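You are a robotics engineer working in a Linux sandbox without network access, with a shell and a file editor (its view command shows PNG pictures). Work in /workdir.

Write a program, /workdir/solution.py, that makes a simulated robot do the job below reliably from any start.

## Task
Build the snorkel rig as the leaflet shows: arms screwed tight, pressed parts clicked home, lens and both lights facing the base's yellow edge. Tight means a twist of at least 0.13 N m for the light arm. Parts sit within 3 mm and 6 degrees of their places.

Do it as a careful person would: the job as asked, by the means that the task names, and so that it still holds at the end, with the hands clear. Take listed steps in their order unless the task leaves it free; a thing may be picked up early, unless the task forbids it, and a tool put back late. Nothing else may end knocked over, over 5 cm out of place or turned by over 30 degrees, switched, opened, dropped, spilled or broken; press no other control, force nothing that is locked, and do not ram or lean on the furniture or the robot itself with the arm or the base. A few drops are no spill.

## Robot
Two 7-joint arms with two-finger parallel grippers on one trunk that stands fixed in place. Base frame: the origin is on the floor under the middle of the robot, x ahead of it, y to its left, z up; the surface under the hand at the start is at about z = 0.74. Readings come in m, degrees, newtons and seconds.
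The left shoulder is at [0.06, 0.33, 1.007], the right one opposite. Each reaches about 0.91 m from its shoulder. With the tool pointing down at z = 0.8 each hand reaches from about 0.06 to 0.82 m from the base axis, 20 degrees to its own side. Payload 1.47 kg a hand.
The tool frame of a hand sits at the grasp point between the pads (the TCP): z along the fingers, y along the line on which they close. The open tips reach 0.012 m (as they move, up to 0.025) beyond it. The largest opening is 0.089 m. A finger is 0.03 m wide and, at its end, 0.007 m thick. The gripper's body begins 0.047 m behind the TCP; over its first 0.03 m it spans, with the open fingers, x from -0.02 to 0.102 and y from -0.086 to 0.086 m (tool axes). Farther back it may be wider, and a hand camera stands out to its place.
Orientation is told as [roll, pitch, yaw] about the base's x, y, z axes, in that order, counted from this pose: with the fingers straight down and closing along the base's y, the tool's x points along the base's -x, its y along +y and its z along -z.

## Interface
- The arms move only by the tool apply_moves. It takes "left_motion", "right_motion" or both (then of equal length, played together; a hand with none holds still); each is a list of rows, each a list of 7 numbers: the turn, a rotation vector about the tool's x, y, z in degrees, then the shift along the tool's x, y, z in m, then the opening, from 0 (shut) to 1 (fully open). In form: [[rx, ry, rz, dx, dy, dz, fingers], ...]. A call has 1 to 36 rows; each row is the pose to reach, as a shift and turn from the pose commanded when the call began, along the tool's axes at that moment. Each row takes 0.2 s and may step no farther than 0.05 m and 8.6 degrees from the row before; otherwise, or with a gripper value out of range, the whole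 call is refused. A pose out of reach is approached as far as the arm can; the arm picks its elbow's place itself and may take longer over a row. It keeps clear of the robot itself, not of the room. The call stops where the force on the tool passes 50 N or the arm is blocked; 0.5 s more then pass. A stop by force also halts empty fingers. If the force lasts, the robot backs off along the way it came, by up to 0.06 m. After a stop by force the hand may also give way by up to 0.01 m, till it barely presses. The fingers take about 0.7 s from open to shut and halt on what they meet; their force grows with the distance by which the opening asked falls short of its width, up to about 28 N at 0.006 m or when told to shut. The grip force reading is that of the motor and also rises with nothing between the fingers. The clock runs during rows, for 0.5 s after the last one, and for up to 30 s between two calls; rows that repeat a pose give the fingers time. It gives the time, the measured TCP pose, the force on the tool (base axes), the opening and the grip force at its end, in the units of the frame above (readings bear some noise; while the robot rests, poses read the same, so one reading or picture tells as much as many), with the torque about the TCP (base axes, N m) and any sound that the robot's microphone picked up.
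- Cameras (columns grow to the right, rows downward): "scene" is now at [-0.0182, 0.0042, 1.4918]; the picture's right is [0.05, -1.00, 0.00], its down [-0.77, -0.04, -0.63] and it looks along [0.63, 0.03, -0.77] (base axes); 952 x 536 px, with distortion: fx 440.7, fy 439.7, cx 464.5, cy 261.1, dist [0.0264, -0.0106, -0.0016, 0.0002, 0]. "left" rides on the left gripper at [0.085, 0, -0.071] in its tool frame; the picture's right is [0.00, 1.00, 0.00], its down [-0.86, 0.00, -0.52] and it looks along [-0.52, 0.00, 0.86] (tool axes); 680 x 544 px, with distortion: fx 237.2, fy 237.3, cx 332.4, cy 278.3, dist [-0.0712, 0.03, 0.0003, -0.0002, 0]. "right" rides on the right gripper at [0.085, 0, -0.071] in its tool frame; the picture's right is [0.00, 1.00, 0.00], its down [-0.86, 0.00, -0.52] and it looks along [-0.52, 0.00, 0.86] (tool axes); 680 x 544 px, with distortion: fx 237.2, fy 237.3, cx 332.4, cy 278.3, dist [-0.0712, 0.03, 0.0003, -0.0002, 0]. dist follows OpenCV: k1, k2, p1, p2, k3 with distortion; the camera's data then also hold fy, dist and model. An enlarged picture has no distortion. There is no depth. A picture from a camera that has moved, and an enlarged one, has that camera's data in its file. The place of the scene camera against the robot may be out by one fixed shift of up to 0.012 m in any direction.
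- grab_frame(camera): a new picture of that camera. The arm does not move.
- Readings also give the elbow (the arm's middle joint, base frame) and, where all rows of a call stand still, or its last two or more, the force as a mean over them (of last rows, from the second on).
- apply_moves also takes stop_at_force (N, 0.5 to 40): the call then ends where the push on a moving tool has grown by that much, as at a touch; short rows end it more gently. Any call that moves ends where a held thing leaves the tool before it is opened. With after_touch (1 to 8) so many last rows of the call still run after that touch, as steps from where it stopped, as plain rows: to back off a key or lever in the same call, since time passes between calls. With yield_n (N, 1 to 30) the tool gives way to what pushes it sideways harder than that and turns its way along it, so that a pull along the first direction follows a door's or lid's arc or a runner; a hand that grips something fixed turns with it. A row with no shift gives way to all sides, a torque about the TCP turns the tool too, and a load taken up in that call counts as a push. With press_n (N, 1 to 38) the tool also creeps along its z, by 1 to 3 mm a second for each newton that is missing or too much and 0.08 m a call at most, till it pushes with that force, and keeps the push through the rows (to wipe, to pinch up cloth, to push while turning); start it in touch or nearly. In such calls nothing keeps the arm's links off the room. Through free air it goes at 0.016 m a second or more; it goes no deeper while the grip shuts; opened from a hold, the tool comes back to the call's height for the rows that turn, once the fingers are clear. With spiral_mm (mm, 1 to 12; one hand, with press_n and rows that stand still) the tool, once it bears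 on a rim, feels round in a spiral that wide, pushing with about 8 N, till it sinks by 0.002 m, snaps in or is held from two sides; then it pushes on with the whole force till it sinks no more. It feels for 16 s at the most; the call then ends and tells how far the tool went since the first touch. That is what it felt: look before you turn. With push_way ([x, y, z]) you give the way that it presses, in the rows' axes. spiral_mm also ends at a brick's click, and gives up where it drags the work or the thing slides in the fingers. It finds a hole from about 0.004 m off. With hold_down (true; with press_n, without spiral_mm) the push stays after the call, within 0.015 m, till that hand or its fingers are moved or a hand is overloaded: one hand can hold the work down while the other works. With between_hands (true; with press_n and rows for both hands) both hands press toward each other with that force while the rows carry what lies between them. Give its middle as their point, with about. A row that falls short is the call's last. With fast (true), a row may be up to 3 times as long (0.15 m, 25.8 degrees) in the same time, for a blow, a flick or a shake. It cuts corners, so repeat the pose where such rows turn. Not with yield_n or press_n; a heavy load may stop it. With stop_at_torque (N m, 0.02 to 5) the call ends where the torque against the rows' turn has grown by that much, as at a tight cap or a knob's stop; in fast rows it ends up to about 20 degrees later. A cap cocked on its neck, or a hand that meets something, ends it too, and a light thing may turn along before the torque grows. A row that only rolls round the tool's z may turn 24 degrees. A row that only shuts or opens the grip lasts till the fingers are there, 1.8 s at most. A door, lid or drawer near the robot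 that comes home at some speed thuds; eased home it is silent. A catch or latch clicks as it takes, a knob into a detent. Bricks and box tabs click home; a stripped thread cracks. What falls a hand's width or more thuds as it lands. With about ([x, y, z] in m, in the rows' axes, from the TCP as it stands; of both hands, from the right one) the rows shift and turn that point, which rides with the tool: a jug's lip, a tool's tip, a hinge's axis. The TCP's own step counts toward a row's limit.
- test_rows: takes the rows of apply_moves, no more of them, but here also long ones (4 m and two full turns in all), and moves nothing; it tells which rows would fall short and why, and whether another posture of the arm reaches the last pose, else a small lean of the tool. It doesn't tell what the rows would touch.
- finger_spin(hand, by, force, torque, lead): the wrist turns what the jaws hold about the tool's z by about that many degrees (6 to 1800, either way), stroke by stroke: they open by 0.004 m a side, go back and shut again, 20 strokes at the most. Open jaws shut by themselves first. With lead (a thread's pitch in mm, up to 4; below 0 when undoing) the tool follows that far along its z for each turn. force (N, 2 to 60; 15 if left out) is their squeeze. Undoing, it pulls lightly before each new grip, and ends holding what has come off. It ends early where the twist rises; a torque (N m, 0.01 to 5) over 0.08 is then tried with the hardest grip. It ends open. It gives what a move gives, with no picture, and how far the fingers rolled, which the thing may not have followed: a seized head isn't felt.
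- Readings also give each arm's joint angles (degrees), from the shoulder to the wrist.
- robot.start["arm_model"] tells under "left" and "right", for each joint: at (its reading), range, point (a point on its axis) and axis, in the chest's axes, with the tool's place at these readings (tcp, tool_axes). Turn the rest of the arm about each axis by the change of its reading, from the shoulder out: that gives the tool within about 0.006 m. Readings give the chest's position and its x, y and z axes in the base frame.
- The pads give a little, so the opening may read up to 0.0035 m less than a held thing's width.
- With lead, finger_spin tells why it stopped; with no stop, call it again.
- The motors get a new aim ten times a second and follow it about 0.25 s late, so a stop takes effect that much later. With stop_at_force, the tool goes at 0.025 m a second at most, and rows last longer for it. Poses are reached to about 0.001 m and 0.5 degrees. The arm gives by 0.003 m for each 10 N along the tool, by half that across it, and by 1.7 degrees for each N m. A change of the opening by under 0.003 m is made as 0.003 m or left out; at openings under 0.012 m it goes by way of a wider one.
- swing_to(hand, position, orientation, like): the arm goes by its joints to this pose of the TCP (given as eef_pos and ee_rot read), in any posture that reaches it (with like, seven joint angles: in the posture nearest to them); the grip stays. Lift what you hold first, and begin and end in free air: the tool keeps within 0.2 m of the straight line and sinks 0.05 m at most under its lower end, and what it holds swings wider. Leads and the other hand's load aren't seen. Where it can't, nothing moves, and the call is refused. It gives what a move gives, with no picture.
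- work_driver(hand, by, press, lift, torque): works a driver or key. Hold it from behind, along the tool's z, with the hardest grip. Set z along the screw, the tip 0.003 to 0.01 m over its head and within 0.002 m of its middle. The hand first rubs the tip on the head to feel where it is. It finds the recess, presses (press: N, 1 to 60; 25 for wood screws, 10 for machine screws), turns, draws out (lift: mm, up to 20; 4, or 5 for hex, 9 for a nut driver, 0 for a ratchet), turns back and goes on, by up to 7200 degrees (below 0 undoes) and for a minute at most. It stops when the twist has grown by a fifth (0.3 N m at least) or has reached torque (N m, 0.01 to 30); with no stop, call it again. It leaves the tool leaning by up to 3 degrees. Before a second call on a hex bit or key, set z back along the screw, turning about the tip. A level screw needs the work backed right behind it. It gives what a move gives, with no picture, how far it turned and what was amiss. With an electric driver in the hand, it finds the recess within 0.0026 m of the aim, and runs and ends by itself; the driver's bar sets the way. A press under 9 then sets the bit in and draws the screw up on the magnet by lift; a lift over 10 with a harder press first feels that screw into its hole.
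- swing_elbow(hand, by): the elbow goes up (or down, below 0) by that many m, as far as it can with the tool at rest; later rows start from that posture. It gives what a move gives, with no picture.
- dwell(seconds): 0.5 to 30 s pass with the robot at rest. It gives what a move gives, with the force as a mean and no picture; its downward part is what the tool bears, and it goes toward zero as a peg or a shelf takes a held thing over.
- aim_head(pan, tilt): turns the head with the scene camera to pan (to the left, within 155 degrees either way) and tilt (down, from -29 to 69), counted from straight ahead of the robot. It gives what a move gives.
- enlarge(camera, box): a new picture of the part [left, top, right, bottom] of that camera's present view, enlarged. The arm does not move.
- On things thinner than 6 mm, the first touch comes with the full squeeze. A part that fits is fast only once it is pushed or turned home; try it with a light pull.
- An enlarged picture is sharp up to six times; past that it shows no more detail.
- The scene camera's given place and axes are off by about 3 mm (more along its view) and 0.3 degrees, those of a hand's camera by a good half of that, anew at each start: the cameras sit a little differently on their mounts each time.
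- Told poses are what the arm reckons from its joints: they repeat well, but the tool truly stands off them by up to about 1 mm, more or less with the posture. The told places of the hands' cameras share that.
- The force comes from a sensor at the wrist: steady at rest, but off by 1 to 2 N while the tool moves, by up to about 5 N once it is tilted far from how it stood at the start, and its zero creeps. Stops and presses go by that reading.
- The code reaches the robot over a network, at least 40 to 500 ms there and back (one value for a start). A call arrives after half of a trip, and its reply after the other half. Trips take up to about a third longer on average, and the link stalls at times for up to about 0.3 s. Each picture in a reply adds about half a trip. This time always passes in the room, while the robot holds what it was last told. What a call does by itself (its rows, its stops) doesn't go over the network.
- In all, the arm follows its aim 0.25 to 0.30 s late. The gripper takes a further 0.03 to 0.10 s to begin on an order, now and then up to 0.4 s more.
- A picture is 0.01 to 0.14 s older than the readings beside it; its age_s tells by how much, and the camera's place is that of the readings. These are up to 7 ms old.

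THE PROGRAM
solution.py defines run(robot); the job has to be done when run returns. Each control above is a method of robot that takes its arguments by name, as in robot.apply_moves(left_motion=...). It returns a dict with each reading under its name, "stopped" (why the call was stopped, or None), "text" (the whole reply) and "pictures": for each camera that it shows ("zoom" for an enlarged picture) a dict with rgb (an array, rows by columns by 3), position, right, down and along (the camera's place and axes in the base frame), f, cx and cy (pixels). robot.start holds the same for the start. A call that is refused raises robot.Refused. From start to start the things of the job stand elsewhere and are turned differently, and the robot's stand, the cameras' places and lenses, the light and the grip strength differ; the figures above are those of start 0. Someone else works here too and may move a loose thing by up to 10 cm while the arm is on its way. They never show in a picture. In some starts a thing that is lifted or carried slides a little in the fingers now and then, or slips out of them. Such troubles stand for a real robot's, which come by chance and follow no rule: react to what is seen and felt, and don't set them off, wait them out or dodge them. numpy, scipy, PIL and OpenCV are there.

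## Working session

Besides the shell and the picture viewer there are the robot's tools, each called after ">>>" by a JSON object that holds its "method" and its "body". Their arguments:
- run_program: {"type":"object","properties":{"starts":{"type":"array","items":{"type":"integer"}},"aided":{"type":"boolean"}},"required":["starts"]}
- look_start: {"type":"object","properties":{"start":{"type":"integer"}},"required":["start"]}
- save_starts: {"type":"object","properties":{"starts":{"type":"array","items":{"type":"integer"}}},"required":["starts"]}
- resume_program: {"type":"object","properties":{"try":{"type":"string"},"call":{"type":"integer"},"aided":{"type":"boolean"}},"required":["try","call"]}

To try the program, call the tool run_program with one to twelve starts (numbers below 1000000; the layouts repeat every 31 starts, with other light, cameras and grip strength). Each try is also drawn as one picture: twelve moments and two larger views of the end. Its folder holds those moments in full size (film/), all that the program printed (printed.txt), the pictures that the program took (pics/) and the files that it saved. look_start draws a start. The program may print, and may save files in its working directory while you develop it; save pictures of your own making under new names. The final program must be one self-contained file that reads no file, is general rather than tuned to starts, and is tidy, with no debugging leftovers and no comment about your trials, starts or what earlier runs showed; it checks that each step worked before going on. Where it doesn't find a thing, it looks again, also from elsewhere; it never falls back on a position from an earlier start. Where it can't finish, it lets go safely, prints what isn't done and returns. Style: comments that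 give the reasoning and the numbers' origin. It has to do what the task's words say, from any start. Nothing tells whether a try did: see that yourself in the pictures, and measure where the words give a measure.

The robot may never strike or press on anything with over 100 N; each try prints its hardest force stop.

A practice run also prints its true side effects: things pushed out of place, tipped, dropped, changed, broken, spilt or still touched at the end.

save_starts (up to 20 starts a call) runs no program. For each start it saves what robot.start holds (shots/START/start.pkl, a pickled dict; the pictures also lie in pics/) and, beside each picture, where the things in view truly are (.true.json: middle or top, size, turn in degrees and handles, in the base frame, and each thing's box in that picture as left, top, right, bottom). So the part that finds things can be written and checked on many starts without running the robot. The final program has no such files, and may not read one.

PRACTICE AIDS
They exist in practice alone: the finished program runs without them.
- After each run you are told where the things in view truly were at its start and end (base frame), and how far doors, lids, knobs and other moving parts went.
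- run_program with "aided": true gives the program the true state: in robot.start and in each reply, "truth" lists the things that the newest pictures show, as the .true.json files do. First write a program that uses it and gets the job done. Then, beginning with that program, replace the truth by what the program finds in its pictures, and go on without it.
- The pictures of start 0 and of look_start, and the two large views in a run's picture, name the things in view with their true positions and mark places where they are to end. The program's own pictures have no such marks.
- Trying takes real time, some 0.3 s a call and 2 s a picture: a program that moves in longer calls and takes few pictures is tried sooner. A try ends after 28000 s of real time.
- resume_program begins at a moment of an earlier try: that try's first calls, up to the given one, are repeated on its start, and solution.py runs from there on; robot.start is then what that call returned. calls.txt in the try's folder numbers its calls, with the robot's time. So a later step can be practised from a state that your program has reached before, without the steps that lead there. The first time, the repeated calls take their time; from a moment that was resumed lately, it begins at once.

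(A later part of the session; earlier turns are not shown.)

```bash
cd /workdir; cat src/28_bench.py src/29_camera.py src/30_hand.py
```

```text
# ----------------------------------------------------------------------------------------------
# What is known of the table and the things on it
# ----------------------------------------------------------------------------------------------

FOUND = 0.5  # the score from which a thing counts as seen; wrong things score under 0.4, right ones over 0.6
FURNITURE = ("leaflet", "board", "stand", "rest")
ON_TABLE = stiffness((0.3, 0.3, 5), (6, 6, 0.3))
ASKEW = stiffness(8, (6, 6, 0.3))


class Thing:
    """A thing of the kit: loose at a pose, mounted at a seat (a pose on the base), or neither:
    then it is in a hand or not found."""

    def __init__(self, kind, base=None):
        self.kind, self.base = kind, base
        self.loose = self.seat = None

    @property
    def pose(self):
        return self.loose if self.seat is None or self.base.pose is None else self.base.pose @ self.seat

    @property
    def body(self):
        return self.kind.shape, self.pose

    @property
    def middle(self):
        return carry(self.pose, self.kind.shape.middle)


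class Bench:
    def __init__(self):
        self.base = Thing(KINDS["base"])
        self.things = [self.base] + [Thing(kind, self.base) for kind in KINDS.values() if kind.name != "base"
                                     for _ in range(kind.count)]
        self.rim = None

    def all(self, *names):
        return [thing for thing in self.things if thing.kind.name in names]

    def placed(self, *without):
        return [thing for thing in self.things if thing.pose is not None and thing not in without]

    def bodies(self, *without):
        return [thing.body for thing in self.placed(*without)]

    def inland(self, points):
        """How far inside the table's rim each point lies."""
        return np.array([cv2.pointPolygonTest(self.rim, (float(p[0]), float(p[1])), True) for p in points])

    def floor_under(self, thing):
        """The height at which an upright thing stands: in its holder, on the board or the base, or on the table."""
        for holder, height in (("stand", 6), ("board", 12), ("base", 10)):
            for shape, T in [other.body for other in self.all(holder) if other.pose is not None and other is not thing]:
                if shape.gap(carry(inverse(T), [[*thing.middle[:2], TABLE_Z + 5 * MM]])) < 0:
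                    return TABLE_Z + height * MM
        return TABLE_Z

    def cloud(self, *without):
        """Points on all that a hand could hit, the wall behind the table included."""
        ends = self.rim[np.argsort(self.rim[:, 0])[2:]]
        wall = [(*xy, z) for xy in np.linspace(*ends, 40) for z in np.arange(TABLE_Z, 1.3, 0.04)]
        return np.vstack([wall, *(carry(thing.pose, thing.kind.cloud) for thing in self.placed(*without))])

    def free_spots(self, *without, count=6):
        """Places with room to put a part down, near the robot where both hands get at them."""
        spots = level_grid((0.3, 0.62), (-0.5, 0.5), 0.02).reshape(-1, 3)
        room = cKDTree(self.cloud(*without)[:, :2]).query(spots[:, :2])[0]
        room = np.minimum(room, self.inland(spots))
        merit = np.where(room > 0.05, np.minimum(room, 0.11) - 0.15 * np.hypot(spots[:, 0] - 0.4, 0.5 * spots[:, 1]), -np.inf)
        picks = []
        while len(picks) < count and np.isfinite(merit.max()):
            picks.append(spots[merit.argmax()])
            merit[np.linalg.norm(spots - picks[-1], axis=1) < 0.1] = -np.inf
        return picks

    def find_table(self, finder):
        """Takes the table's rim, and the leaflet from the wide patch of table that it hides."""
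        step = 5 * MM
        grid = level_grid((0.1, 1.25), (-0.85, 0.85), step)
        uv = finder.place(grid)
        bare = (sample(finder.table, uv) > 0.5) & finder.view.inside(finder.view.project(grid))

        def largest(mask, rows, columns):
            mask = cv2.morphologyEx(mask.astype(np.uint8), cv2.MORPH_OPEN, np.ones((rows, columns), np.uint8))
            _, labels, stats, _ = cv2.connectedComponentsWithStats(mask, connectivity=4)
            return labels == 1 + stats[1:, 4].argmax() if len(stats) > 1 else mask > 0
        top = largest(bare, 5, 5)
        self.rim = cv2.boxPoints(cv2.minAreaRect(grid[top][:, :2].astype(np.float32)))
        within = (self.inland(grid.reshape(-1, 3)) > 0.02).reshape(bare.shape)
        patch = grid[largest(within & ~bare, 13, 61)]
        if len(patch):
            leaflet, = self.all("leaflet")
            foot = patch[patch[:, 0] < patch[:, 0].min() + 0.05]
            place = np.array([foot[:, 0].min() + 0.08, foot[:, 1].mean()])
            poses = [leaflet.kind.lying(turn(UP, yaw - 90) @ leaflet.kind.usual[0], *place, TABLE_Z) for yaw in range(-20, 21)]
            leaflet.loose = max(finder.sweep(leaflet.kind, poses, 0.04), key=lambda result: result[0])[1]

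    def settled(self, kind, T, eye):
        """T slid along the line of sight till the thing rests on the table or on a wooden holder."""
        if kind.name in FURNITURE or kind.name == "base" or kind.raised and lean_of(T) < 20:
            return T
        way = eye - carry(T, kind.shape.middle)
        way /= way[2]
        T = shifted(T, way * (TABLE_Z - carry(T, kind.rough.hull)[:, 2].min()))
        holders = [thing.body for thing in self.all("board", "stand", "rest", "base") if thing.pose is not None]
        for _ in range(16):
            if all(shape.gap(carry(inverse(P) @ T, kind.rough.hull)).min() > -1.5 * MM for shape, P in holders):
                break
            T = shifted(T, way * MM)
        return T

    def clashes(self, kind, T):
        """Whether the kind at this pose would sit deep inside something else that is known."""
        points = carry(T, kind.rough.patches[:, :3])
        return any(thing.kind.colour != "wood" and (thing.kind.shape.gap(carry(inverse(thing.pose), points)) < 0).mean() > 0.04
                   or thing.kind is kind and np.linalg.norm(thing.middle - carry(T, kind.shape.middle)) < 0.02
                   for thing in self.placed())

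    def update(self, finder, skip=()):
        """Seeks all that is missing. The surest finds are taken first, as they explain rival patches away."""
        missing = lambda: [thing for kind in KINDS for thing in self.all(kind)
                           if thing.pose is None and thing not in skip and kind != "leaflet"]
        new, tried = missing(), {}
        for least, fallen, width in ((0.7, False, 0.6), (0.6, False, 0.6), (0.6, True, 0.6), (FOUND, True, 0.6), (FOUND, False, 1.0)):
            for thing in missing():
                kind, known = thing.kind, self.bodies()
                rivals = finder.rivals(kind, known)
                ways = [(kind.usual, kind.raised, ASKEW if kind.name in ("light", "bar") else ON_TABLE)]
                ways += [(kind.fallen, 0.0, ASKEW)] * bool(fallen and kind.fallen)
                best = (least, None)
                for place, (rotations, raised, spread) in itertools.product(finder.seeds(kind, rivals, self.rim)[:5], ways):
                    key = (kind.name, rotations is kind.usual, width, *np.round(place[:2] / 0.01))
                    if key not in tried:
                        poses = kind.all_yaws(rotations, place, TABLE_Z + raised)
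                        tried[key] = finder.search(kind, poses, max(0.02, width * kind.shape.radius), known, spread, rivals)
                    for T in tried[key]:
                        rating = finder.rating(kind, T, known)
                        if rating > best[0] and not self.clashes(kind, T):
                            best = (rating, T)
                    if best[0] > 0.8:
                        break
                thing.score, thing.loose = best
        for thing in new:
            if thing.loose is not None:
                thing.loose = self.settled(thing.kind, thing.loose, finder.view.eye)
# ----------------------------------------------------------------------------------------------
# The cameras
# ----------------------------------------------------------------------------------------------

class Camera:
    """What the head's and the hands' cameras have in common."""

    def __init__(self, robot, name, picture):
        self.robot, self.name = robot, name
        self.whole = View(picture)
        self.table_rgb = table_colour(self.whole)

    def frame(self):
        """The camera as it stands now, to tell what it would show."""
        return self.whole

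    def box(self, points):
        """The frame-shaped part of the picture that holds these points, for an enlargement of up to 5."""
        frame = self.frame()
        uv = np.clip(frame.project(points), 0, frame.size)
        half = np.clip((np.ptp(uv, axis=0) / frame.size).max(), 0.2, 1) * frame.size / 2
        middle = np.clip((uv.min(0) + uv.max(0)) / 2, half, frame.size - half)
        return np.r_[middle - half, middle + half]

    def enlarged(self, box):
        return self.robot.enlarge(camera=self.name, box=[int(round(b)) for b in box])["pictures"]["zoom"]

    def view(self, picture):
        frame = self.frame()
        return View(picture, frame.pose, frame.blockers)

    def look(self, points, margin=0.0):
        """An enlarged view of these points and so much round them."""
        return self.view(self.enlarged(self.box(np.vstack([points + way * margin for way in (X, Y, -X, -Y)]))))

    def panorama(self, points):
        """One view of these points at a finer grain than a single picture has, joined from four."""
        box = self.box(points).reshape(2, 2)
        cuts, overlap = np.linspace(*box, 3), 0.03 * (box[1] - box[0])
        tiles = [[(cuts[i, 0], cuts[j, 1]) - overlap, (cuts[i + 1, 0], cuts[j + 1, 1]) + overlap]
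                 for i in (0, 1) for j in (0, 1)]
        pictures = [self.enlarged(np.clip(tile, 0, self.whole.size).ravel()) for tile in tiles]
        f = np.mean([p["f"] for p in pictures])
        corners = np.array([(np.array(corner) - (p["cx"], p["cy"])) / p["f"]
                            for p in pictures for corner in ((0, 0), p["rgb"].shape[1::-1])]) * f
        centre, size = -corners.min(0), tuple(int(n) for n in np.ptp(corners, axis=0))
        rgb = np.zeros((*size[::-1], 3), np.uint8)
        for p in pictures:
            k = f / p["f"]
            warp = np.array([[k, 0, centre[0] - k * p["cx"]], [0, k, centre[1] - k * p["cy"]]])
            cv2.warpAffine(np.ascontiguousarray(p["rgb"]), warp, size, rgb, cv2.INTER_LINEAR, cv2.BORDER_TRANSPARENT)
        return self.view(dict(pictures[0], rgb=rgb, f=f, fy=f, cx=centre[0], cy=centre[1]))


class HandCamera(Camera):
    def __init__(self, hand):
        super().__init__(hand.robot, hand.name, hand.robot.start["pictures"][hand.name])
        self.hand = hand
        # Its place in the tool's frame as the robot's description gives it; it looks inward by 31.15 degrees.
        self.on_tool = pose((0.085, 0, -0.071), turn(Y, -31.15) @ np.array([Y, -X, Z]).T)

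    def frame(self, tool=None):
        tool = self.hand.aim if tool is None else tool
        return self.whole.place(tool @ self.on_tool, [(finger_shape(round(self.hand.opening / MM)), tool)])

    def calibrate(self):
        """Finds how the camera truly sits from its own open fingers, which is what it has to guide.

        The spreads are those told for a hand camera's mount: 0.17 degrees, most shift along its view.
        """
        tool, fingers = self.hand.aim, finger_shape(round(self.hand.opening / MM))
        tips = fingers.rims[fingers.rims[:, 13] > 0, :3]
        views = [self.look(carry(tool, tips[side * tips[:, 1] > 0]), 0.005) for side in (-1, 1)]
        for view in views:
            view.blockers = []
        T, met = fit(views, [(fingers, tool)], stiffness(0.17, (1.1, 1.1, 1.8), views[0].pose[:3, :3]), 4 * MM)
        if met > 0.3:
            self.on_tool = inverse(T) @ tool @ self.on_tool
        return met
# ----------------------------------------------------------------------------------------------
# The hands
# ----------------------------------------------------------------------------------------------

HANGING = np.diag([-1.0, 1.0, -1.0])  # the tool's axes at roll = pitch = yaw = 0
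WIDEST = 0.089
MOST_ROWS = 36
GIVE = np.array([0.15, 0.15, 0.3]) * MM  # for each newton, along the tool's axes, as the robot's description has it


def tool_axes(yaw, lean=(0.0, 0.0)):
    """The tool turned by yaw about the vertical, then leaned by a level rotation vector (degrees)."""
    return Rotation.from_rotvec([*lean, 0], degrees=True).as_matrix() @ turn(UP, yaw) @ HANGING


def yaw_and_lean(T):
    axis = np.cross(-UP, T[:3, 2])
    lean = unit(axis) * np.degrees(np.arctan2(np.linalg.norm(axis), -T[2, 2]))
    return yaw_of(Rotation.from_rotvec(-lean, degrees=True).as_matrix() @ T[:3, :3] @ HANGING), lean[:2]


class Hand:
    """One arm with its gripper: keeps the readings and turns wanted poses into rows."""

    def __init__(self, robot, name):
        self.robot, self.name = robot, name
        self.side = 1 if name == "left" else -1
        self.shoulder = np.array([0.06, 0.33 * self.side, 1.007])
        self.heard = []
        self.read(robot.start)
        # The commanded pose. The arm follows it more closely than the readings' noise of 0.3 mm.
        self.aim = self.pose
        self.unloaded = self.force
        self.fingers = 1.0
        self.held = self.hold = None  # the thing in the jaws, and its pose in the tool's frame
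        self.width = self.firmness = None  # of that grasp
        # Out to its own side, where neither the hand nor the arm hides the table from the head.
        self.home = pose((0.26, 0.5 * self.side, 1.1), tool_axes(180 + 40 * self.side))
        self.camera = HandCamera(self)

    def read(self, reply):
        self.reply = reply
        value = lambda key: np.array(reply[f"{self.name}_{key}"], float)
        axes = Rotation.from_euler("xyz", value("ee_rot"), degrees=True).as_matrix() @ HANGING
        self.pose = pose(value("eef_pos"), axes)
        self.force, self.torque = value("wrist_force"), value("wrist_torque")
        self.opening, self.joints = float(value("opening")), value("joint angles")
        if reply.get("heard"):
            self.heard.append(str(reply["heard"]))
        return reply

    def wrist(self, tcp, along):
        """Where the forearm ends: 0.247 m up the tool and 0.076 m aside, by robot.start["arm_model"]."""
        axle = tcp - 0.247 * along
        inward = self.shoulder - axle
        return axle + 0.076 * unit(inward - along * (inward * along).sum(-1, keepdims=True))

    def effort(self, T, slack=0.0, rolls=True):
        """How awkward tool poses are for this arm: about 0 at ease, 1 near a limit, infinite beyond.

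        Upper arm and forearm make 0.648 m; the last joint ends with the camera toward the forearm.
        """
        tcp, along, camera = T[..., :3, 3], T[..., :3, 2], T[..., :3, 0]
        arm = self.wrist(tcp, along) - self.shoulder
        stretch, arm = np.linalg.norm(arm, axis=-1), unit(arm)
        bend = (arm * along).sum(-1)
        roll = np.degrees(np.arccos(np.clip((unit(arm - along * bend[..., None]) * camera).sum(-1), -1, 1))) * rolls
        beyond = (stretch > 0.638 + slack) | (stretch < 0.17 - slack) | (roll > 150)
        return np.where(beyond, np.inf, np.maximum(0, (stretch - 0.54) / 0.09) ** 2 + (roll / 150) ** 4 + 0.1 * roll / 150)

    def bearing(self, position):
        return np.degrees(np.arctan2(position[1] - self.shoulder[1], position[0] - self.shoulder[0]))

    def roll(self, T):
        """The wrist's turn for a pose, 0 with the camera straight away from the shoulder.

        The last joint ends at 175 degrees either way, so no move may take this through 180.
        """
        return wrapped(yaw_and_lean(T)[0] - self.bearing(T[:3, 3]) - 180)

    def present_roll(self):
        roll = self.roll(self.aim)
        return roll - 360 * np.round((roll - self.side * self.joints[6]) / 360)

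    def steps(self, poses, metres=0.048, degrees=8.0):
        """Poses a row apart along straight lines from the present aim through these poses."""
        here, roll, out = self.aim, self.present_roll(), []
        for there in poses:
            lean, next_lean = yaw_and_lean(here)[1], yaw_and_lean(there)[1]
            next_roll = self.roll(there)
            if abs(wrapped(next_roll - roll)) < 25 and abs(roll + wrapped(next_roll - roll)) < 205:
                next_roll = roll + wrapped(next_roll - roll)
            yaw = roll + self.bearing(here[:3, 3]) + 180
            spin = next_roll + self.bearing(there[:3, 3]) + 180 - yaw
            swing = abs(spin) + np.linalg.norm(next_lean - lean)
            n = int(np.ceil(max(distance(here, there) / metres, swing / degrees, 1)))
            out += [pose(here[:3, 3] + (there[:3, 3] - here[:3, 3]) * t, tool_axes(yaw + spin * t, lean + (next_lean - lean) * t))
                    for t in np.arange(1, n + 1) / n]
            here, roll = there, next_roll
        return out

    def rows(self, poses):
        moves = [inverse(self.aim) @ T for T in poses]
        return [[*map(float, Rotation.from_matrix(M[:3, :3]).as_rotvec(degrees=True)), *map(float, M[:3, 3]), self.fingers]
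                for M in moves]

    def play(self, poses, **options):
        """Plays poses as rows; gives why the arm stopped, or None."""
        for i in range(0, len(poses), MOST_ROWS):
            chunk = poses[i:i + MOST_ROWS]
            reply = self.read(self.robot.apply_moves(**{f"{self.name}_motion": self.rows(chunk)}, **options))
            if reply["stopped"]:
                self.aim = self.pose
                return reply["stopped"]
            self.aim = chunk[-1]
        return None

    def move(self, *poses, metres=0.048):
        """Moves through free air; the last row is repeated so that the arm is at rest for a picture."""
        steps = self.steps(poses, metres)
        return self.play([*steps, steps[-1]])

    def feel(self, by, metres=0.002):
        """Shifts straight by a vector till the hand touches something; tells whether it did.

        A stop comes 0.25 s late, so at 2 mm a row a touch of 4 N peaks at some 12 N.
        """
        start, n = self.aim, int(np.ceil(np.linalg.norm(by) / metres))
        stopped = self.play([shifted(start, by * t) for t in np.arange(1, n + 1) / n], stop_at_force=4)
        if stopped and "row's line" in stopped:
            self.aim = shifted(start, unit(by) * (unit(by) @ (self.pose - start)[:3, 3]))
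        return bool(stopped)

    def load(self):
        return self.force - self.unloaded

    def bear(self, push):
        """One step toward pushing straight down with this force.

        A plain push would also shove sideways by half as much, since the arm gives unevenly.
        """
        axes = self.aim[:3, :3]
        self.play([shifted(self.aim, axes @ (GIVE * ((self.load() - push * UP) @ axes)))] * 2)

    def set_opening(self, width):
        self.fingers = float(np.clip(width / WIDEST, 0, 1))
        return self.play([self.aim])

    def swing(self, T, like=None):
        angles = Rotation.from_matrix(T[:3, :3] @ HANGING).as_euler("xyz", degrees=True)
        extra = {} if like is None else {"like": [float(q) for q in like]}
        self.read(self.robot.swing_to(hand=self.name, position=T[:3, 3].tolist(), orientation=angles.tolist(), **extra))
        self.aim = self.pose
```

```bash
cd /workdir; cat src/40_plan.py
```

```text
# ----------------------------------------------------------------------------------------------
# Planning: where a hand fits, by which way it gets there, and which grasps take a part home
# ----------------------------------------------------------------------------------------------

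STEEPEST = 56  # degrees of lean; beyond it the wrist comes down among the things on the table
STANDOFF = 0.06  # a hand looks at a part from this far back along its fingers
LIFT = 0.035  # clears the holders' pegs and slot, and the things' own neighbours
JAW_ROOM = 0.018  # the jaws open this much wider than a part to come over it
RELEASE = 0.009  # and this much to let it go
RELAY_COST = 4.0  # of putting a part down and taking it anew, on the scale of Hand.effort


def clearance(hand, T, width, cloud, load=None):
    """The least gap, up to 30 mm, between the cloud or the table and a hand at T with its load."""
    most = 0.03
    local = carry(inverse(T), cloud)
    near = local[(np.abs(local - (0.03, 0, -0.14)) < (0.125, 0.13, 0.2)).all(1)]
    gripper = gripper_shape(round(min(width, WIDEST) / MM))
    gaps = [gripper.gap(near).min(initial=most), carry(T, gripper.hull)[:, 2].min() - TABLE_Z]
    # The elbow rides above the line from the shoulder, so a 75 mm sleeve round that line holds the forearm.
    wrist = hand.wrist(T[:3, 3], T[:3, 2])
    way, high = hand.shoulder - wrist, cloud[cloud[:, 2] > min(wrist[2], hand.shoulder[2]) - 0.11] - wrist
    along = np.clip(high @ way / (way @ way), 0, 1)[:, None]
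    gaps.append(np.linalg.norm(high - along * way, axis=1).min(initial=1.0) - 0.075)
    if load:
        shape, held = load
        local = carry(inverse(held), local)
        near = local[np.linalg.norm(local - shape.middle, axis=1) < shape.radius + most]
        gaps += [shape.gap(near).min(initial=most), carry(T @ held, shape.hull)[:, 2].min() - TABLE_Z]
    return min(gaps)


def backed(T, by):
    return T @ pose((0, 0, -by))


def find_way(hand, goal, width, cloud, load=None):
    """Poses, a row apart, that take a hand to the goal: by the lowest way that leaves 20 mm of room."""
    start = hand.aim

    def via(T, z, other=None):
        place = T[:3, 3] if other is None else other
        T = pose((*place[:2], max(z, T[2, 3])), T[:3, :3])
        for _ in range(30):
            if np.isfinite(hand.effort(T, rolls=False)):
                break
            T = shifted(T, 0.01 * unit((hand.shoulder - T[:3, 3]) * (1, 1, 0)))
        return T

    def ways():
        yield [goal]
        heights = np.arange(min(start[2, 3], goal[2, 3]) + 0.03, 1.2, 0.04)
        for z in heights:
            yield [via(start, z), goal]
            yield [via(goal, z), goal]
            yield [via(start, z), via(goal, z), goal]
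        for z, x, y in itertools.product(heights[::2], (0.32, 0.45), (0.2, 0.4, 0.0)):
            yield [via(start, z), via(goal, z, (x, hand.side * y)), via(goal, z), goal]

    ends = [min(0.02, clearance(hand, T, width, cloud, load) - MM) for T in (start, goal)]
    best = (-np.inf, None)
    for corners in ways():
        worst = np.inf
        for T in hand.steps(corners, 0.015, 6.0):
            # Near either end there can be no more room than the end itself has.
            asked = min(0.02, *(room + 0.25 * distance(T, end) for room, end in zip(ends, (start, goal))))
            gap = clearance(hand, T, width, cloud, load) if np.isfinite(hand.effort(T, 0.004, False)) else -1
            worst = min(worst, gap - asked if gap > min(asked, 4 * MM) else -np.inf)
            if worst <= best[0]:
                break
        if worst > best[0]:
            best = (worst, corners)
        if worst >= 0:
            break
    return best[1] and hand.steps(best[1])


class Route:
    """The cheapest chain of grasps that takes a part from where it is to one of its seats.

    Each link is one hand with one grasp. Between links the part rests on a free spot of the table,
    which lets it change hands, come into easy reach or be turned over by up to twice STEEPEST.
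    All poses are first costed by reach alone; only those on the best chain are checked for room,
    and the chain is sought anew till all of it has been checked.

    It gives hand, grasp (the tool in the part's frame), width, start (the part's pose, spun to
    suit), end (where that grasp takes it) and final (whether that is a seat).
    """

    def __init__(self, bench, hands, thing, seat, holder=None, barred=()):
        kind = self.kind = thing.kind
        self.hands, self.seat, self.cloud = hands, seat, bench.cloud(thing)
        grasps = ([(inverse(holder.hold), holder.width, holder.firmness, 0)] if holder else []) + kind.grasps
        self.tools, self.widths, self.firmness, self.ranks = (np.array(column) for column in zip(*grasps))
        starts = [] if holder else [thing.pose @ spin for spin in kind.spins]
        seats = [seat.pose(bench) @ spin for spin in kind.spins] if seat else []
        rests = [T for spot in bench.free_spots(thing) for T in kind.all_yaws(kind.stable, spot, TABLE_Z, 30)]
        groups = [[T @ spin for spin in kind.spins if abs((T @ spin)[2, 1]) < 0.1 or kind.period] for T in rests]
        self.poses = np.array([*starts, *seats, *itertools.chain(*groups)])
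        self.first_seat, self.first_rest = len(starts), len(starts) + len(seats)
        self.node = np.repeat(np.arange(len(groups)), [len(group) for group in groups])
        self.cost = self.costs()
        self.checked = np.zeros(self.cost.shape, bool)
        for hand, T in barred:
            self.bar(hand, T)
        self.found = self.solve(holder)

    def costs(self):
        """cost[pose, hand, grasp] from lean, reach, the wrist's turn and the table alone."""
        cost = np.full((len(self.poses), len(self.hands), len(self.tools)), np.inf)
        p, g = np.nonzero(-self.poses[:, 2, :3] @ self.tools[:, :3, 2].T > np.cos(np.radians(STEEPEST)))
        tools = self.poses[p] @ self.tools[g]
        tips = tools[:, 2, 3] + tools[:, 2, 2] * tip_reach(self.widths[g])
        low = tips - 0.015 * np.abs(tools[:, 2, 0]) - (self.widths[g] / 2 + 0.012) * np.abs(tools[:, 2, 1])
        seated = (p >= self.first_seat) & (p < self.first_rest)
        lean = np.degrees(np.arccos(np.clip(-tools[:, 2, 2], -1, 1)))
        easy = self.seat.lean if self.seat else 1
        # A shallow grip lets a part swivel; a leaning hand is worse at a seat than over the table.
        own = 0.008 / self.firmness[g] + 0.5 * self.ranks[g] + (lean / np.where(seated, easy, 45)) ** 2
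        own[(low < TABLE_Z + 1.2 * MM) | seated & ((lean > 1.8 * easy + 3) | (self.firmness[g] < 5 * MM))] = np.inf
        rise = np.where(seated, self.seat.travel + 0.02 if self.seat else 0, LIFT)
        for h, hand in enumerate(self.hands):
            raised = tools.copy()
            raised[:, 2, 3] += rise
            cost[p, h, g] = own + np.maximum(hand.effort(tools), hand.effort(raised))
        return cost

    def bar(self, hand, T):
        """Rules out tool poses close to one that failed."""
        tools = self.poses[:, None] @ self.tools
        close = (np.linalg.norm(tools[..., :3, 3] - T[:3, 3], axis=-1) < 0.03) \
            & ((tools[..., :3, :3] * T[:3, :3]).sum((-1, -2)) > 1 + 2 * np.cos(np.radians(22)))
        self.cost[:, self.hands.index(hand)][close] = np.inf

    def crowding(self, p, h, g):
        """What it costs that a hand has little room at this pose; infinite if it has none."""
        hand, part, width = self.hands[h], self.poses[p], self.widths[g]
        T = part @ self.tools[g]
        own = carry(part, self.kind.cloud)
        if clearance(hand, T, width + RELEASE, own) < 0.5 * MM:
            return np.inf
        if self.first_seat <= p < self.first_rest:
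            tests = [(T, width), (T, width + RELEASE), (backed(T, 0.03), width + RELEASE),
                     (shifted(T, self.seat.travel / 2 * UP), width)]
            least, ample = 1.2 * MM, 1.2 * MM
        else:
            if p >= self.first_rest and self.kind.rough.gap(carry(inverse(part), self.cloud)).min() < 0.02:
                return np.inf
            tests = [(backed(T, by), width + JAW_ROOM) for by in (0, 0.025, STANDOFF)] + [(shifted(T, LIFT * UP), width)]
            least, ample = 1.2 * MM, 8 * MM
        gap = np.inf
        for T, opening in tests:
            gap = min(gap, clearance(hand, T, opening, self.cloud))
            if gap < least:
                return np.inf
        return 1.5 * max(0.0, 1 - gap / ample)

    def chain(self, holder):
        """The best chain by the present costs, as (pose, hand, grasp) numbers for each taking and leaving."""
        starts, seats, rests = np.split(self.cost, [self.first_seat, self.first_rest])
        bounds = np.flatnonzero(np.diff(self.node, prepend=-1))
        nodes = np.minimum.reduceat(rests, bounds) if len(rests) else rests
        taking = starts.min(0, initial=np.inf)
        if holder:
            taking[self.hands.index(holder), 0] = 0.0
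        # leaving[k]: the cost from holding the part in some grasp on, with k more rests on the way.
        leaving, onward = [seats.min(0, initial=np.inf)], [None]
        for k in range(4):
            onward.append(RELAY_COST + (nodes + leaving[k]).min((1, 2)) if self.seat or k else np.zeros(len(nodes)))
            leaving.append((nodes + onward[-1][:, None, None]).min(0, initial=np.inf))
            totals = [(taking + cost).min() for cost in leaving]
            if min(totals) < RELAY_COST * (k + 2):
                break
        k = int(np.argmin(totals))
        if not np.isfinite(totals[k]):
            return None
        h, g = np.unravel_index((taking + leaving[k]).argmin(), taking.shape)
        links = [] if holder else [(starts[:, h, g].argmin(), h, g)]
        while k > 0:
            node = (nodes[:, h, g] + onward[k]).argmin()
            rows = self.first_rest + np.flatnonzero(self.node == node)
            links.append((rows[self.cost[rows, h, g].argmin()], h, g))
            k -= 1
            if not self.seat and k == 0:
                return links
            h, g = np.unravel_index((nodes[node] + leaving[k]).argmin(), taking.shape)
            links.append((rows[self.cost[rows, h, g].argmin()], h, g))
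        return [*links, (self.first_seat + seats[:, h, g].argmin(), h, g)]

    def solve(self, holder):
        while links := self.chain(holder):
            unchecked = [link for link in links if not self.checked[link]]
            for link in unchecked:
                self.cost[link] += self.crowding(*link)
                self.checked[link] = True
            if not unchecked:
                p, h, g = links[0 if holder else 1]
                self.hand, self.grasp, self.width, self.firm = self.hands[h], self.tools[g], self.widths[g], self.firmness[g]
                self.start, self.end, self.final = self.poses[links[0][0]], self.poses[p], p < self.first_rest
                self.links = links
                return True
        return False
```

```bash
cd /workdir; cat src/50_work.py
```

```text
# ----------------------------------------------------------------------------------------------
# The work
# ----------------------------------------------------------------------------------------------

HOME_JOINTS = (0, -25, -35, 135, -15, 90, 0)  # elbow up and a little outward
CLOSE_FLAT = stiffness((0.3, 0.3, 5), (6, 6, 0.5))
CLOSE_ASKEW = stiffness(8, 7)
CATCH = 3.3 * MM  # a catch holds a part up by under 2 mm, a rim that it has missed by over 5 mm
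TWIST = 0.19  # N m: safely over the 0.13 asked for, and under what the pads can hold


class Trouble(Exception):
    """A move didn't do what it should; the table is looked over and the step is taken up again."""


class Builder:
    def __init__(self, robot):
        self.robot, self.bench = robot, Bench()
        self.hands = [Hand(robot, name) for name in ("left", "right")]
        self.head = None
        self.barred = []

    # ---- Moving about

    def travel(self, hand, goal):
        """Takes a hand through free air to a pose, after the other has gone home."""
        self.park(hand)
        self.go(hand, goal)

    def go(self, hand, goal):
        load = hand.held and (hand.held.kind.rough, hand.hold)
        poses = find_way(hand, goal, hand.opening, self.bench.cloud(), load)
        stopped = hand.play([*poses, goal, goal]) if poses else "no free way"
        hand.aim = hand.pose
        self.check_load(hand)
        if stopped or distance(hand.pose, goal) > 0.006 or angle_between(hand.pose, goal) > 3:
            self.barred.append((hand, goal))
            raise Trouble(f"the {hand.name} hand didn't get there ({stopped})")

    def check_load(self, hand):
        if hand.held and hand.opening < 0.5 * hand.width:
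            name, hand.held = hand.held.kind.name, None
            raise Trouble(f"the {name} slipped out")

    def park(self, but=None):
        for hand in self.hands:
            if hand is not but and distance(hand.aim, hand.home) > 0.02:
                self.go(hand, hand.home)

    # ---- Looking

    def overview(self):
        zone = level_grid((0.2, 1.11), (-0.75, 0.76), 0.1).reshape(-1, 3)
        if self.bench.rim is not None:
            zone = np.vstack([np.c_[self.bench.rim, np.full(4, z)] for z in (TABLE_Z, TABLE_Z + 0.05)])
        return Finder(self.head.panorama(zone), self.head.table_rgb, np.array([0.6, 0, TABLE_Z]))

    def survey(self):
        """Looks the table over with the head: forgets what is no longer there and seeks what is missing."""
        self.park()
        finder, bench = self.overview(), self.bench
        for thing in bench.placed(bench.base, *bench.all("leaflet")):
            if thing.seat is None:
                others = bench.bodies(thing)
                T, _ = fit([finder.view], [thing.body], stiffness(1, 3), 3 * MM, others)
                score, in_sight = finder.score(thing.kind, T, others)
                if in_sight > 0.3 and (score < 0.45 or distance(T, thing.pose) > 0.008):
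                    thing.loose = None
        bench.update(finder, [hand.held for hand in self.hands] + [t for t in bench.things if t.seat is not None])

    def inspect(self, hand, thing, radius=0.025, earlier=()):
        """Takes a loose thing's exact pose from the hand camera; it may be up to radius from where it was."""
        kind, before = thing.kind, thing.pose
        others = self.bench.bodies(thing)
        view = hand.camera.look(carry(before, kind.rough.hull), radius)
        finder = Finder(view, hand.camera.table_rgb, thing.middle, 1.2 * MM)
        floor = carry(before, kind.shape.hull)[:, 2].min()
        flat = kind.name not in ("light", "bar") and lean_of(before) < 3
        spread = CLOSE_FLAT if flat else CLOSE_ASKEW

        def fitted(T):
            prior = upright(*T[:2, 3], self.bench.floor_under(thing), yaw_of(T)) if flat else T
            T, _ = fit([view, *earlier], [(kind.shape, T)], spread, 5 * MM, others, prior)
            return finder.rating(kind, T, others), T

        starts = [before]
        if not earlier:
            rotations = [before[:3, :3]] + (kind.usual if kind.name == "light" else [])
            poses = kind.all_yaws(rotations, thing.middle, floor)
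            starts += finder.search(kind, poses, radius, others, spread, finder.rivals(kind, others))
        rating, best = max(map(fitted, starts), key=lambda result: result[0])
        # Edges pull only from a few mm away, so what lies askew is also tried tipped to each side.
        for _ in range(0 if flat else 3):
            about = carry(best, kind.shape.middle)
            tip = min(0.2, 6 * MM / kind.shape.radius)
            results = [fitted(nudged(best, np.r_[way * tip, 0, 0, 0], about)) for way in (X, -X, Y, -Y)]
            if max(result[0] for result in results) < rating + 0.01:
                break
            rating, best = max(results, key=lambda result: result[0])
        self.seen = (view, kind, best, rating)
        if rating < FOUND:
            thing.loose = None
            raise Trouble(f"the {kind.name} isn't where it was")
        thing.loose = min((best @ spin for spin in kind.spins), key=lambda T: angle_between(T, before))
        return view

    def measure_hold(self, hand, views):
        """Takes from the hand camera how the part sits in the jaws; tells whether it has slid much."""
        kind, tool, before = hand.held.kind, hand.aim, hand.hold
        others = self.bench.bodies()
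        finder = Finder(views[0], hand.camera.table_rgb, carry(tool @ before, kind.shape.middle), 1.2 * MM)
        pads = np.array([0, 0, tip_reach(hand.width) - 0.005])
        # The pads fix it along their closing line and against two of its turns.
        spread = stiffness((0.7, 4, 1.5), (2, 0.4, 1.5), tool[:3, :3])

        def fitted(swivel, aside, slide):
            T = tool @ nudged(before, np.r_[0, np.radians(swivel), 0, aside * MM, 0, slide * MM], pads)
            T, _ = fit(views, [(kind.shape, T)], spread, 3 * MM, others)
            return finder.score(kind, T, others)[0], T

        score, T = fitted(0, 0, 0)
        scores = [score]
        if score < 0.8:
            slid = max(itertools.starmap(fitted, itertools.product((0, -10, 10, -22, 22), (0, -5, 5), (0, 5, 10))),
                       key=lambda result: result[0])
            scores.append(slid[0])
            if slid[0] > score + 0.06:
                score, T = slid
        self.seen = (views, kind, T, scores)
        if score < 0.35:
            raise Trouble(f"the {kind.name} can't be made out in the hand")
        hand.hold = inverse(tool) @ T
        slip = offset_from(hand.hold, before, pads)
        hand.firmness = max(hand.firmness - slip[5] * (abs(slip[5]) > 2 * MM), MM)
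        return np.linalg.norm(slip[3:]) > 3 * MM or np.linalg.norm(slip[:3]) > np.radians(3)

    def locate_rig(self, views, others=()):
        """Takes the base's pose from all that is mounted on it, since a press may have shifted it."""
        bench = self.bench
        rig = [thing for thing in bench.placed() if thing is bench.base or thing.seat is not None]
        flat = upright(*bench.base.pose[:2, 3], TABLE_Z, yaw_of(bench.base.pose))
        T, met = fit(views, [thing.body for thing in rig], stiffness((0.1, 0.1, 1.5), (3, 3, 0.5)), 4 * MM,
                     [*others, *bench.bodies(*rig)], flat)
        self.seen = (views, rig, met)
        if met < 0.3:
            raise Trouble("the base isn't where it was")
        bench.base.loose = T

    def set_up(self):
        for hand in self.hands:
            hand.camera.calibrate()
            if hand.pose[2, 3] < 1.05:
                hand.move(shifted(hand.aim, UP * (1.05 - hand.pose[2, 3])))
            hand.swing(hand.home, HOME_JOINTS)
        self.robot.aim_head(pan=0, tilt=52)
        self.head = Camera(self.robot, "scene", self.robot.grab_frame(camera="scene")["pictures"]["scene"])
        finder, bench = self.overview(), self.bench
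        bench.find_table(finder)
        bench.update(finder)

        # The head's camera may be out by 12 mm. A hand's look at the base sets it right, and with it all that it saw.
        base = bench.base
        hand = min(self.hands, key=lambda hand: np.linalg.norm(base.middle - hand.shoulder))
        poses = [pose((*base.middle[:2], 0.9), tool_axes(yaw_of(base.pose) + yaw)) for yaw in (90, -90)]
        self.travel(hand, min(poses, key=hand.effort))
        self.inspect(hand, base)
        view, told = finder.view, finder.view.pose
        start = shifted(base.pose, (0, 0, 0))
        T = max((fit([view], [(base.kind.shape, shifted(start, (x, y, 0)))], stiffness(0.2, 8), 6 * MM, bench.bodies(base))
                 for x in (-0.008, 0, 0.008) for y in (-0.008, 0, 0.008)), key=lambda result: result[1])[0]
        self.head.whole.place(base.pose @ inverse(T) @ told)
        for thing in bench.placed(base):
            pixel = view.place(told).project(thing.middle)
            thing.loose = shifted(thing.pose, view.place(self.head.whole.pose).on_level(pixel, thing.middle[2])[0] - thing.middle)

    # ---- Taking and leaving

    def take(self, thing, seat):
        """Picks a loose thing up with the first grasp of its route to the seat; gives the hand."""
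        for _ in range(4):
            route = Route(self.bench, self.hands, thing, seat, barred=self.barred)
            if not route.found:
                raise Trouble(f"no grasp takes the {thing.kind.name} home")
            hand, thing.loose = route.hand, route.start
            self.travel(hand, backed(thing.pose @ route.grasp, STANDOFF))
            hand.set_opening(route.width + JAW_ROOM)
            view = self.inspect(hand, thing)
            if distance(thing.pose, route.start) < 0.008 and angle_between(thing.pose, route.start) < 6:
                break
        grasp = thing.pose @ route.grasp
        hand.move(backed(grasp, 0.04))
        try:
            if hand.feel(0.04 * grasp[:3, 2], 0.004):
                self.barred.append((hand, grasp))
                raise Trouble(f"the hand met something over the {thing.kind.name}")
            self.inspect(hand, thing, 0.008, [view])
            if distance(thing.pose @ route.grasp, hand.aim) > 0.005:
                raise Trouble(f"the {thing.kind.name} has moved")
            hand.move(thing.pose @ route.grasp)
            hand.set_opening(0)
            if abs(hand.opening - route.width) > 0.005:
                hand.set_opening(route.width + JAW_ROOM)
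                raise Trouble(f"the jaws missed the {thing.kind.name}")
        except Trouble:
            hand.move(backed(hand.aim, STANDOFF), metres=0.02)
            raise
        hand.held, hand.hold, hand.width, hand.firmness = thing, inverse(route.grasp), route.width, route.firm
        thing.loose = None
        hand.move(shifted(hand.aim, LIFT * UP), metres=0.01)
        self.check_load(hand)
        return hand

    def let_go(self, hand, room=RELEASE):
        hand.set_opening(hand.width + room)
        hand.held = None
        hand.move(backed(hand.aim, 0.05), metres=0.015)

    def look_at_load(self, hand):
        return hand.camera.look(carry(hand.aim @ hand.hold, hand.held.kind.rough.hull), 0.015)

    def put_down(self, hand, place):
        """Stands the held thing on the table; tells whether it did, or found that it has slid too much."""
        thing = hand.held
        self.travel(hand, shifted(place @ inverse(hand.hold), 0.025 * UP))
        if self.measure_hold(hand, [self.look_at_load(hand)]):
            return False
        tool = place @ inverse(hand.hold)
        hand.move(shifted(tool, 0.006 * UP), metres=0.015)
        hand.feel(-0.009 * UP, 0.0012)
        self.check_load(hand)
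        thing.loose = place
        self.let_go(hand, JAW_ROOM)
        return True

    # ---- Mounting

    def lookout(self, hand, seat, tool):
        """The pose near a seat from which the camera sees most of its mouth past the held part."""
        bench, load = self.bench, (hand.held.kind.rough, hand.hold)
        receiver, cloud = seat.receiver.thing if seat.receiver else bench.base, bench.cloud()
        over = shifted(tool, (seat.travel + 0.02) * UP)
        room = min(0.01, clearance(hand, over, hand.opening, cloud, load)) - MM

        def merit(T):
            if not np.isfinite(hand.effort(T)) or clearance(hand, T, hand.opening, cloud, load) < room:
                return -np.inf
            others = [(hand.held.kind.shape, T @ hand.hold), *bench.bodies(receiver)]
            points, _, weight, _ = hand.camera.frame(T).edges_of(*receiver.body, others, seat.zone(bench))
            nearest = np.linalg.norm(points[:, None] - seat.zone(bench)[0], axis=2).argmin(1)
            return np.bincount(nearest, weight, len(seat.mouths)).min()
        ahead = unit(tool[:3, 0] * (1, 1, 0))
        return max([over, *(shifted(over, turn(UP, a) @ ahead * 0.035) for a in range(90, 271, 45))], key=merit)

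    def sight(self, hand, seat):
        """Measures the part in the hand and its seat with the same camera; tells whether the part has slid."""
        bench, kind = self.bench, hand.held.kind
        mouths, span = seat.zone(bench)
        close = [hand.camera.look(np.vstack([mouth - span * UP / 2, mouth]), 0.8 * span) for mouth in mouths]
        wide = hand.camera.look(carry(bench.base.pose, bench.base.kind.rough.hull), 0.01)
        slid = self.measure_hold(hand, [self.look_at_load(hand), *close])
        load = (kind.shape, hand.aim @ hand.hold)
        self.locate_rig([wide, *close], [load])
        receiver = seat.receiver.thing if seat.receiver else bench.base
        nominal = bench.base.pose @ seat.receiver.place if seat.receiver else bench.base.pose
        T, met = fit(close, [receiver.body], stiffness((0.15, 0.15, 0.5), (1, 1, 0.3)), 2 * MM,
                     [load, *bench.bodies(receiver)], nominal, seat.zone(bench))
        self.seen2 = (close, receiver, T, nominal, met)
        if met > 0.35 and seat.receiver:
            receiver.seat = inverse(bench.base.pose) @ T
        elif met > 0.35:
            receiver.loose = T
        return slid

    def insert(self, hand, seat, tool, feel_round):
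        """Lowers the part into or onto its receiver; tells whether it got as far as the catch or thread."""
        height = lambda: hand.pose[2, 3] - tool[2, 3]
        enough = seat.travel - 1.5 * MM if seat.fixing == "screw" else CATCH
        hand.unloaded = hand.force
        for _ in range(8):
            before = height()
            hand.feel(-(before + 2.5 * MM) * UP)
            self.check_load(hand)
            if height() < enough:
                return True
            if before - height() > MM:
                hand.bear(0)
            elif feel_round:
                hand.play([hand.aim] * 3, press_n=8, spiral_mm=3, push_way=(-UP @ hand.aim[:3, :3]).tolist())
                feel_round = False
            else:
                break
        return False

    def press(self, hand):
        """Presses harder step by step till the catch clicks; push fits take 6 to 30 N."""
        for push in (7, 13, 19, 25, 30, 34):
            if not hand.heard:
                hand.bear(push)
        hand.bear(0)
        self.check_load(hand)
        return bool(hand.heard)

    def screw(self, hand):
        for _ in range(5):
            reply = hand.read(self.robot.finger_spin(hand=hand.name, by=1080, lead=1.25, torque=TWIST))
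            hand.aim = hand.pose
            if reply["stopped"] or "twist" in reply["text"]:
                break
        return True

    def mount(self, hand, seat, end):
        """Puts the held part in its seat; tells whether it did, or found that it has slid too much."""
        thing, bench = hand.held, self.bench
        spin = inverse(seat.pose(bench)) @ end
        for attempt in range(3):
            self.travel(hand, self.lookout(hand, seat, seat.pose(bench) @ spin @ inverse(hand.hold)))
            if self.sight(hand, seat):
                return False
            tool = seat.pose(bench) @ spin @ inverse(hand.hold)
            hand.move(shifted(tool, (seat.travel + 0.015) * UP), shifted(tool, (seat.travel + 0.003) * UP), metres=0.015)
            hand.heard = []
            try:
                if self.insert(hand, seat, tool, attempt > 0):
                    if seat.fixing == "press":
                        self.press(hand)
                    if seat.fixing == "screw":
                        self.screw(hand)
                    thing.seat, seat.thing = seat.place, thing
                    self.let_go(hand)
                    self.verify(hand, seat)
                    return True
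            finally:
                if thing.seat is None:
                    hand.move(shifted(hand.aim, (tool[2, 3] + seat.travel + 0.02 - hand.aim[2, 3]) * UP), metres=0.006)
        self.barred.append((hand, tool))
        raise Trouble(f"the {thing.kind.name} doesn't go in")

    def verify(self, hand, seat):
        thing, bench = seat.thing, self.bench
        nominal, others = seat.pose(bench), bench.bodies(thing)
        view = hand.camera.look(carry(nominal, thing.kind.rough.hull), 0.015)
        T, _ = fit([view], [(thing.kind.shape, nominal)], stiffness((1, 1, 3), (0.8, 0.8, 3)), 4 * MM, others)
        score = Finder(view, hand.camera.table_rgb, thing.middle, 1.2 * MM).score(thing.kind, T, others)
        self.seen = (view, thing.kind, T, score)
        thing.seat = inverse(bench.base.pose) @ nominal

    def fill(self, seat):
        """Brings a part to this seat, by way of the table where it has to."""
        bench, hand = self.bench, None
        loose = [thing for thing in bench.all(seat.kind.name) if thing.loose is not None]
        if not loose:
            raise Trouble(f"no {seat.kind.name} in sight")
        thing = min(loose, key=lambda thing: distance(thing.pose, seat.pose(bench)))
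        for _ in range(10):
            if not (hand and hand.held):
                hand = self.take(thing, seat)
            route = Route(bench, self.hands, thing, seat, hand, self.barred)
            if not route.found:
                break
            if not route.final:
                self.put_down(hand, route.end)
            elif self.mount(hand, seat, route.end):
                return
        raise Trouble(f"no way takes the {thing.kind.name} home")

    def clear_hands(self):
        for hand in self.hands:
            for _ in range(3):
                if hand.held:
                    route = Route(self.bench, self.hands, hand.held, None, hand, self.barred)
                    if route.found:
                        self.put_down(hand, route.end)

    def build(self):
        self.set_up()
        for seat in leaflet_seats():
            self.barred = []
            for attempt in range(6):
                try:
                    if attempt:
                        self.clear_hands()
                        self.survey()
                    self.fill(seat)
                    break
                except Trouble as trouble:
                    print(trouble)
            else:
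                break
        self.park()


def run(robot):
    Builder(robot).build()
```

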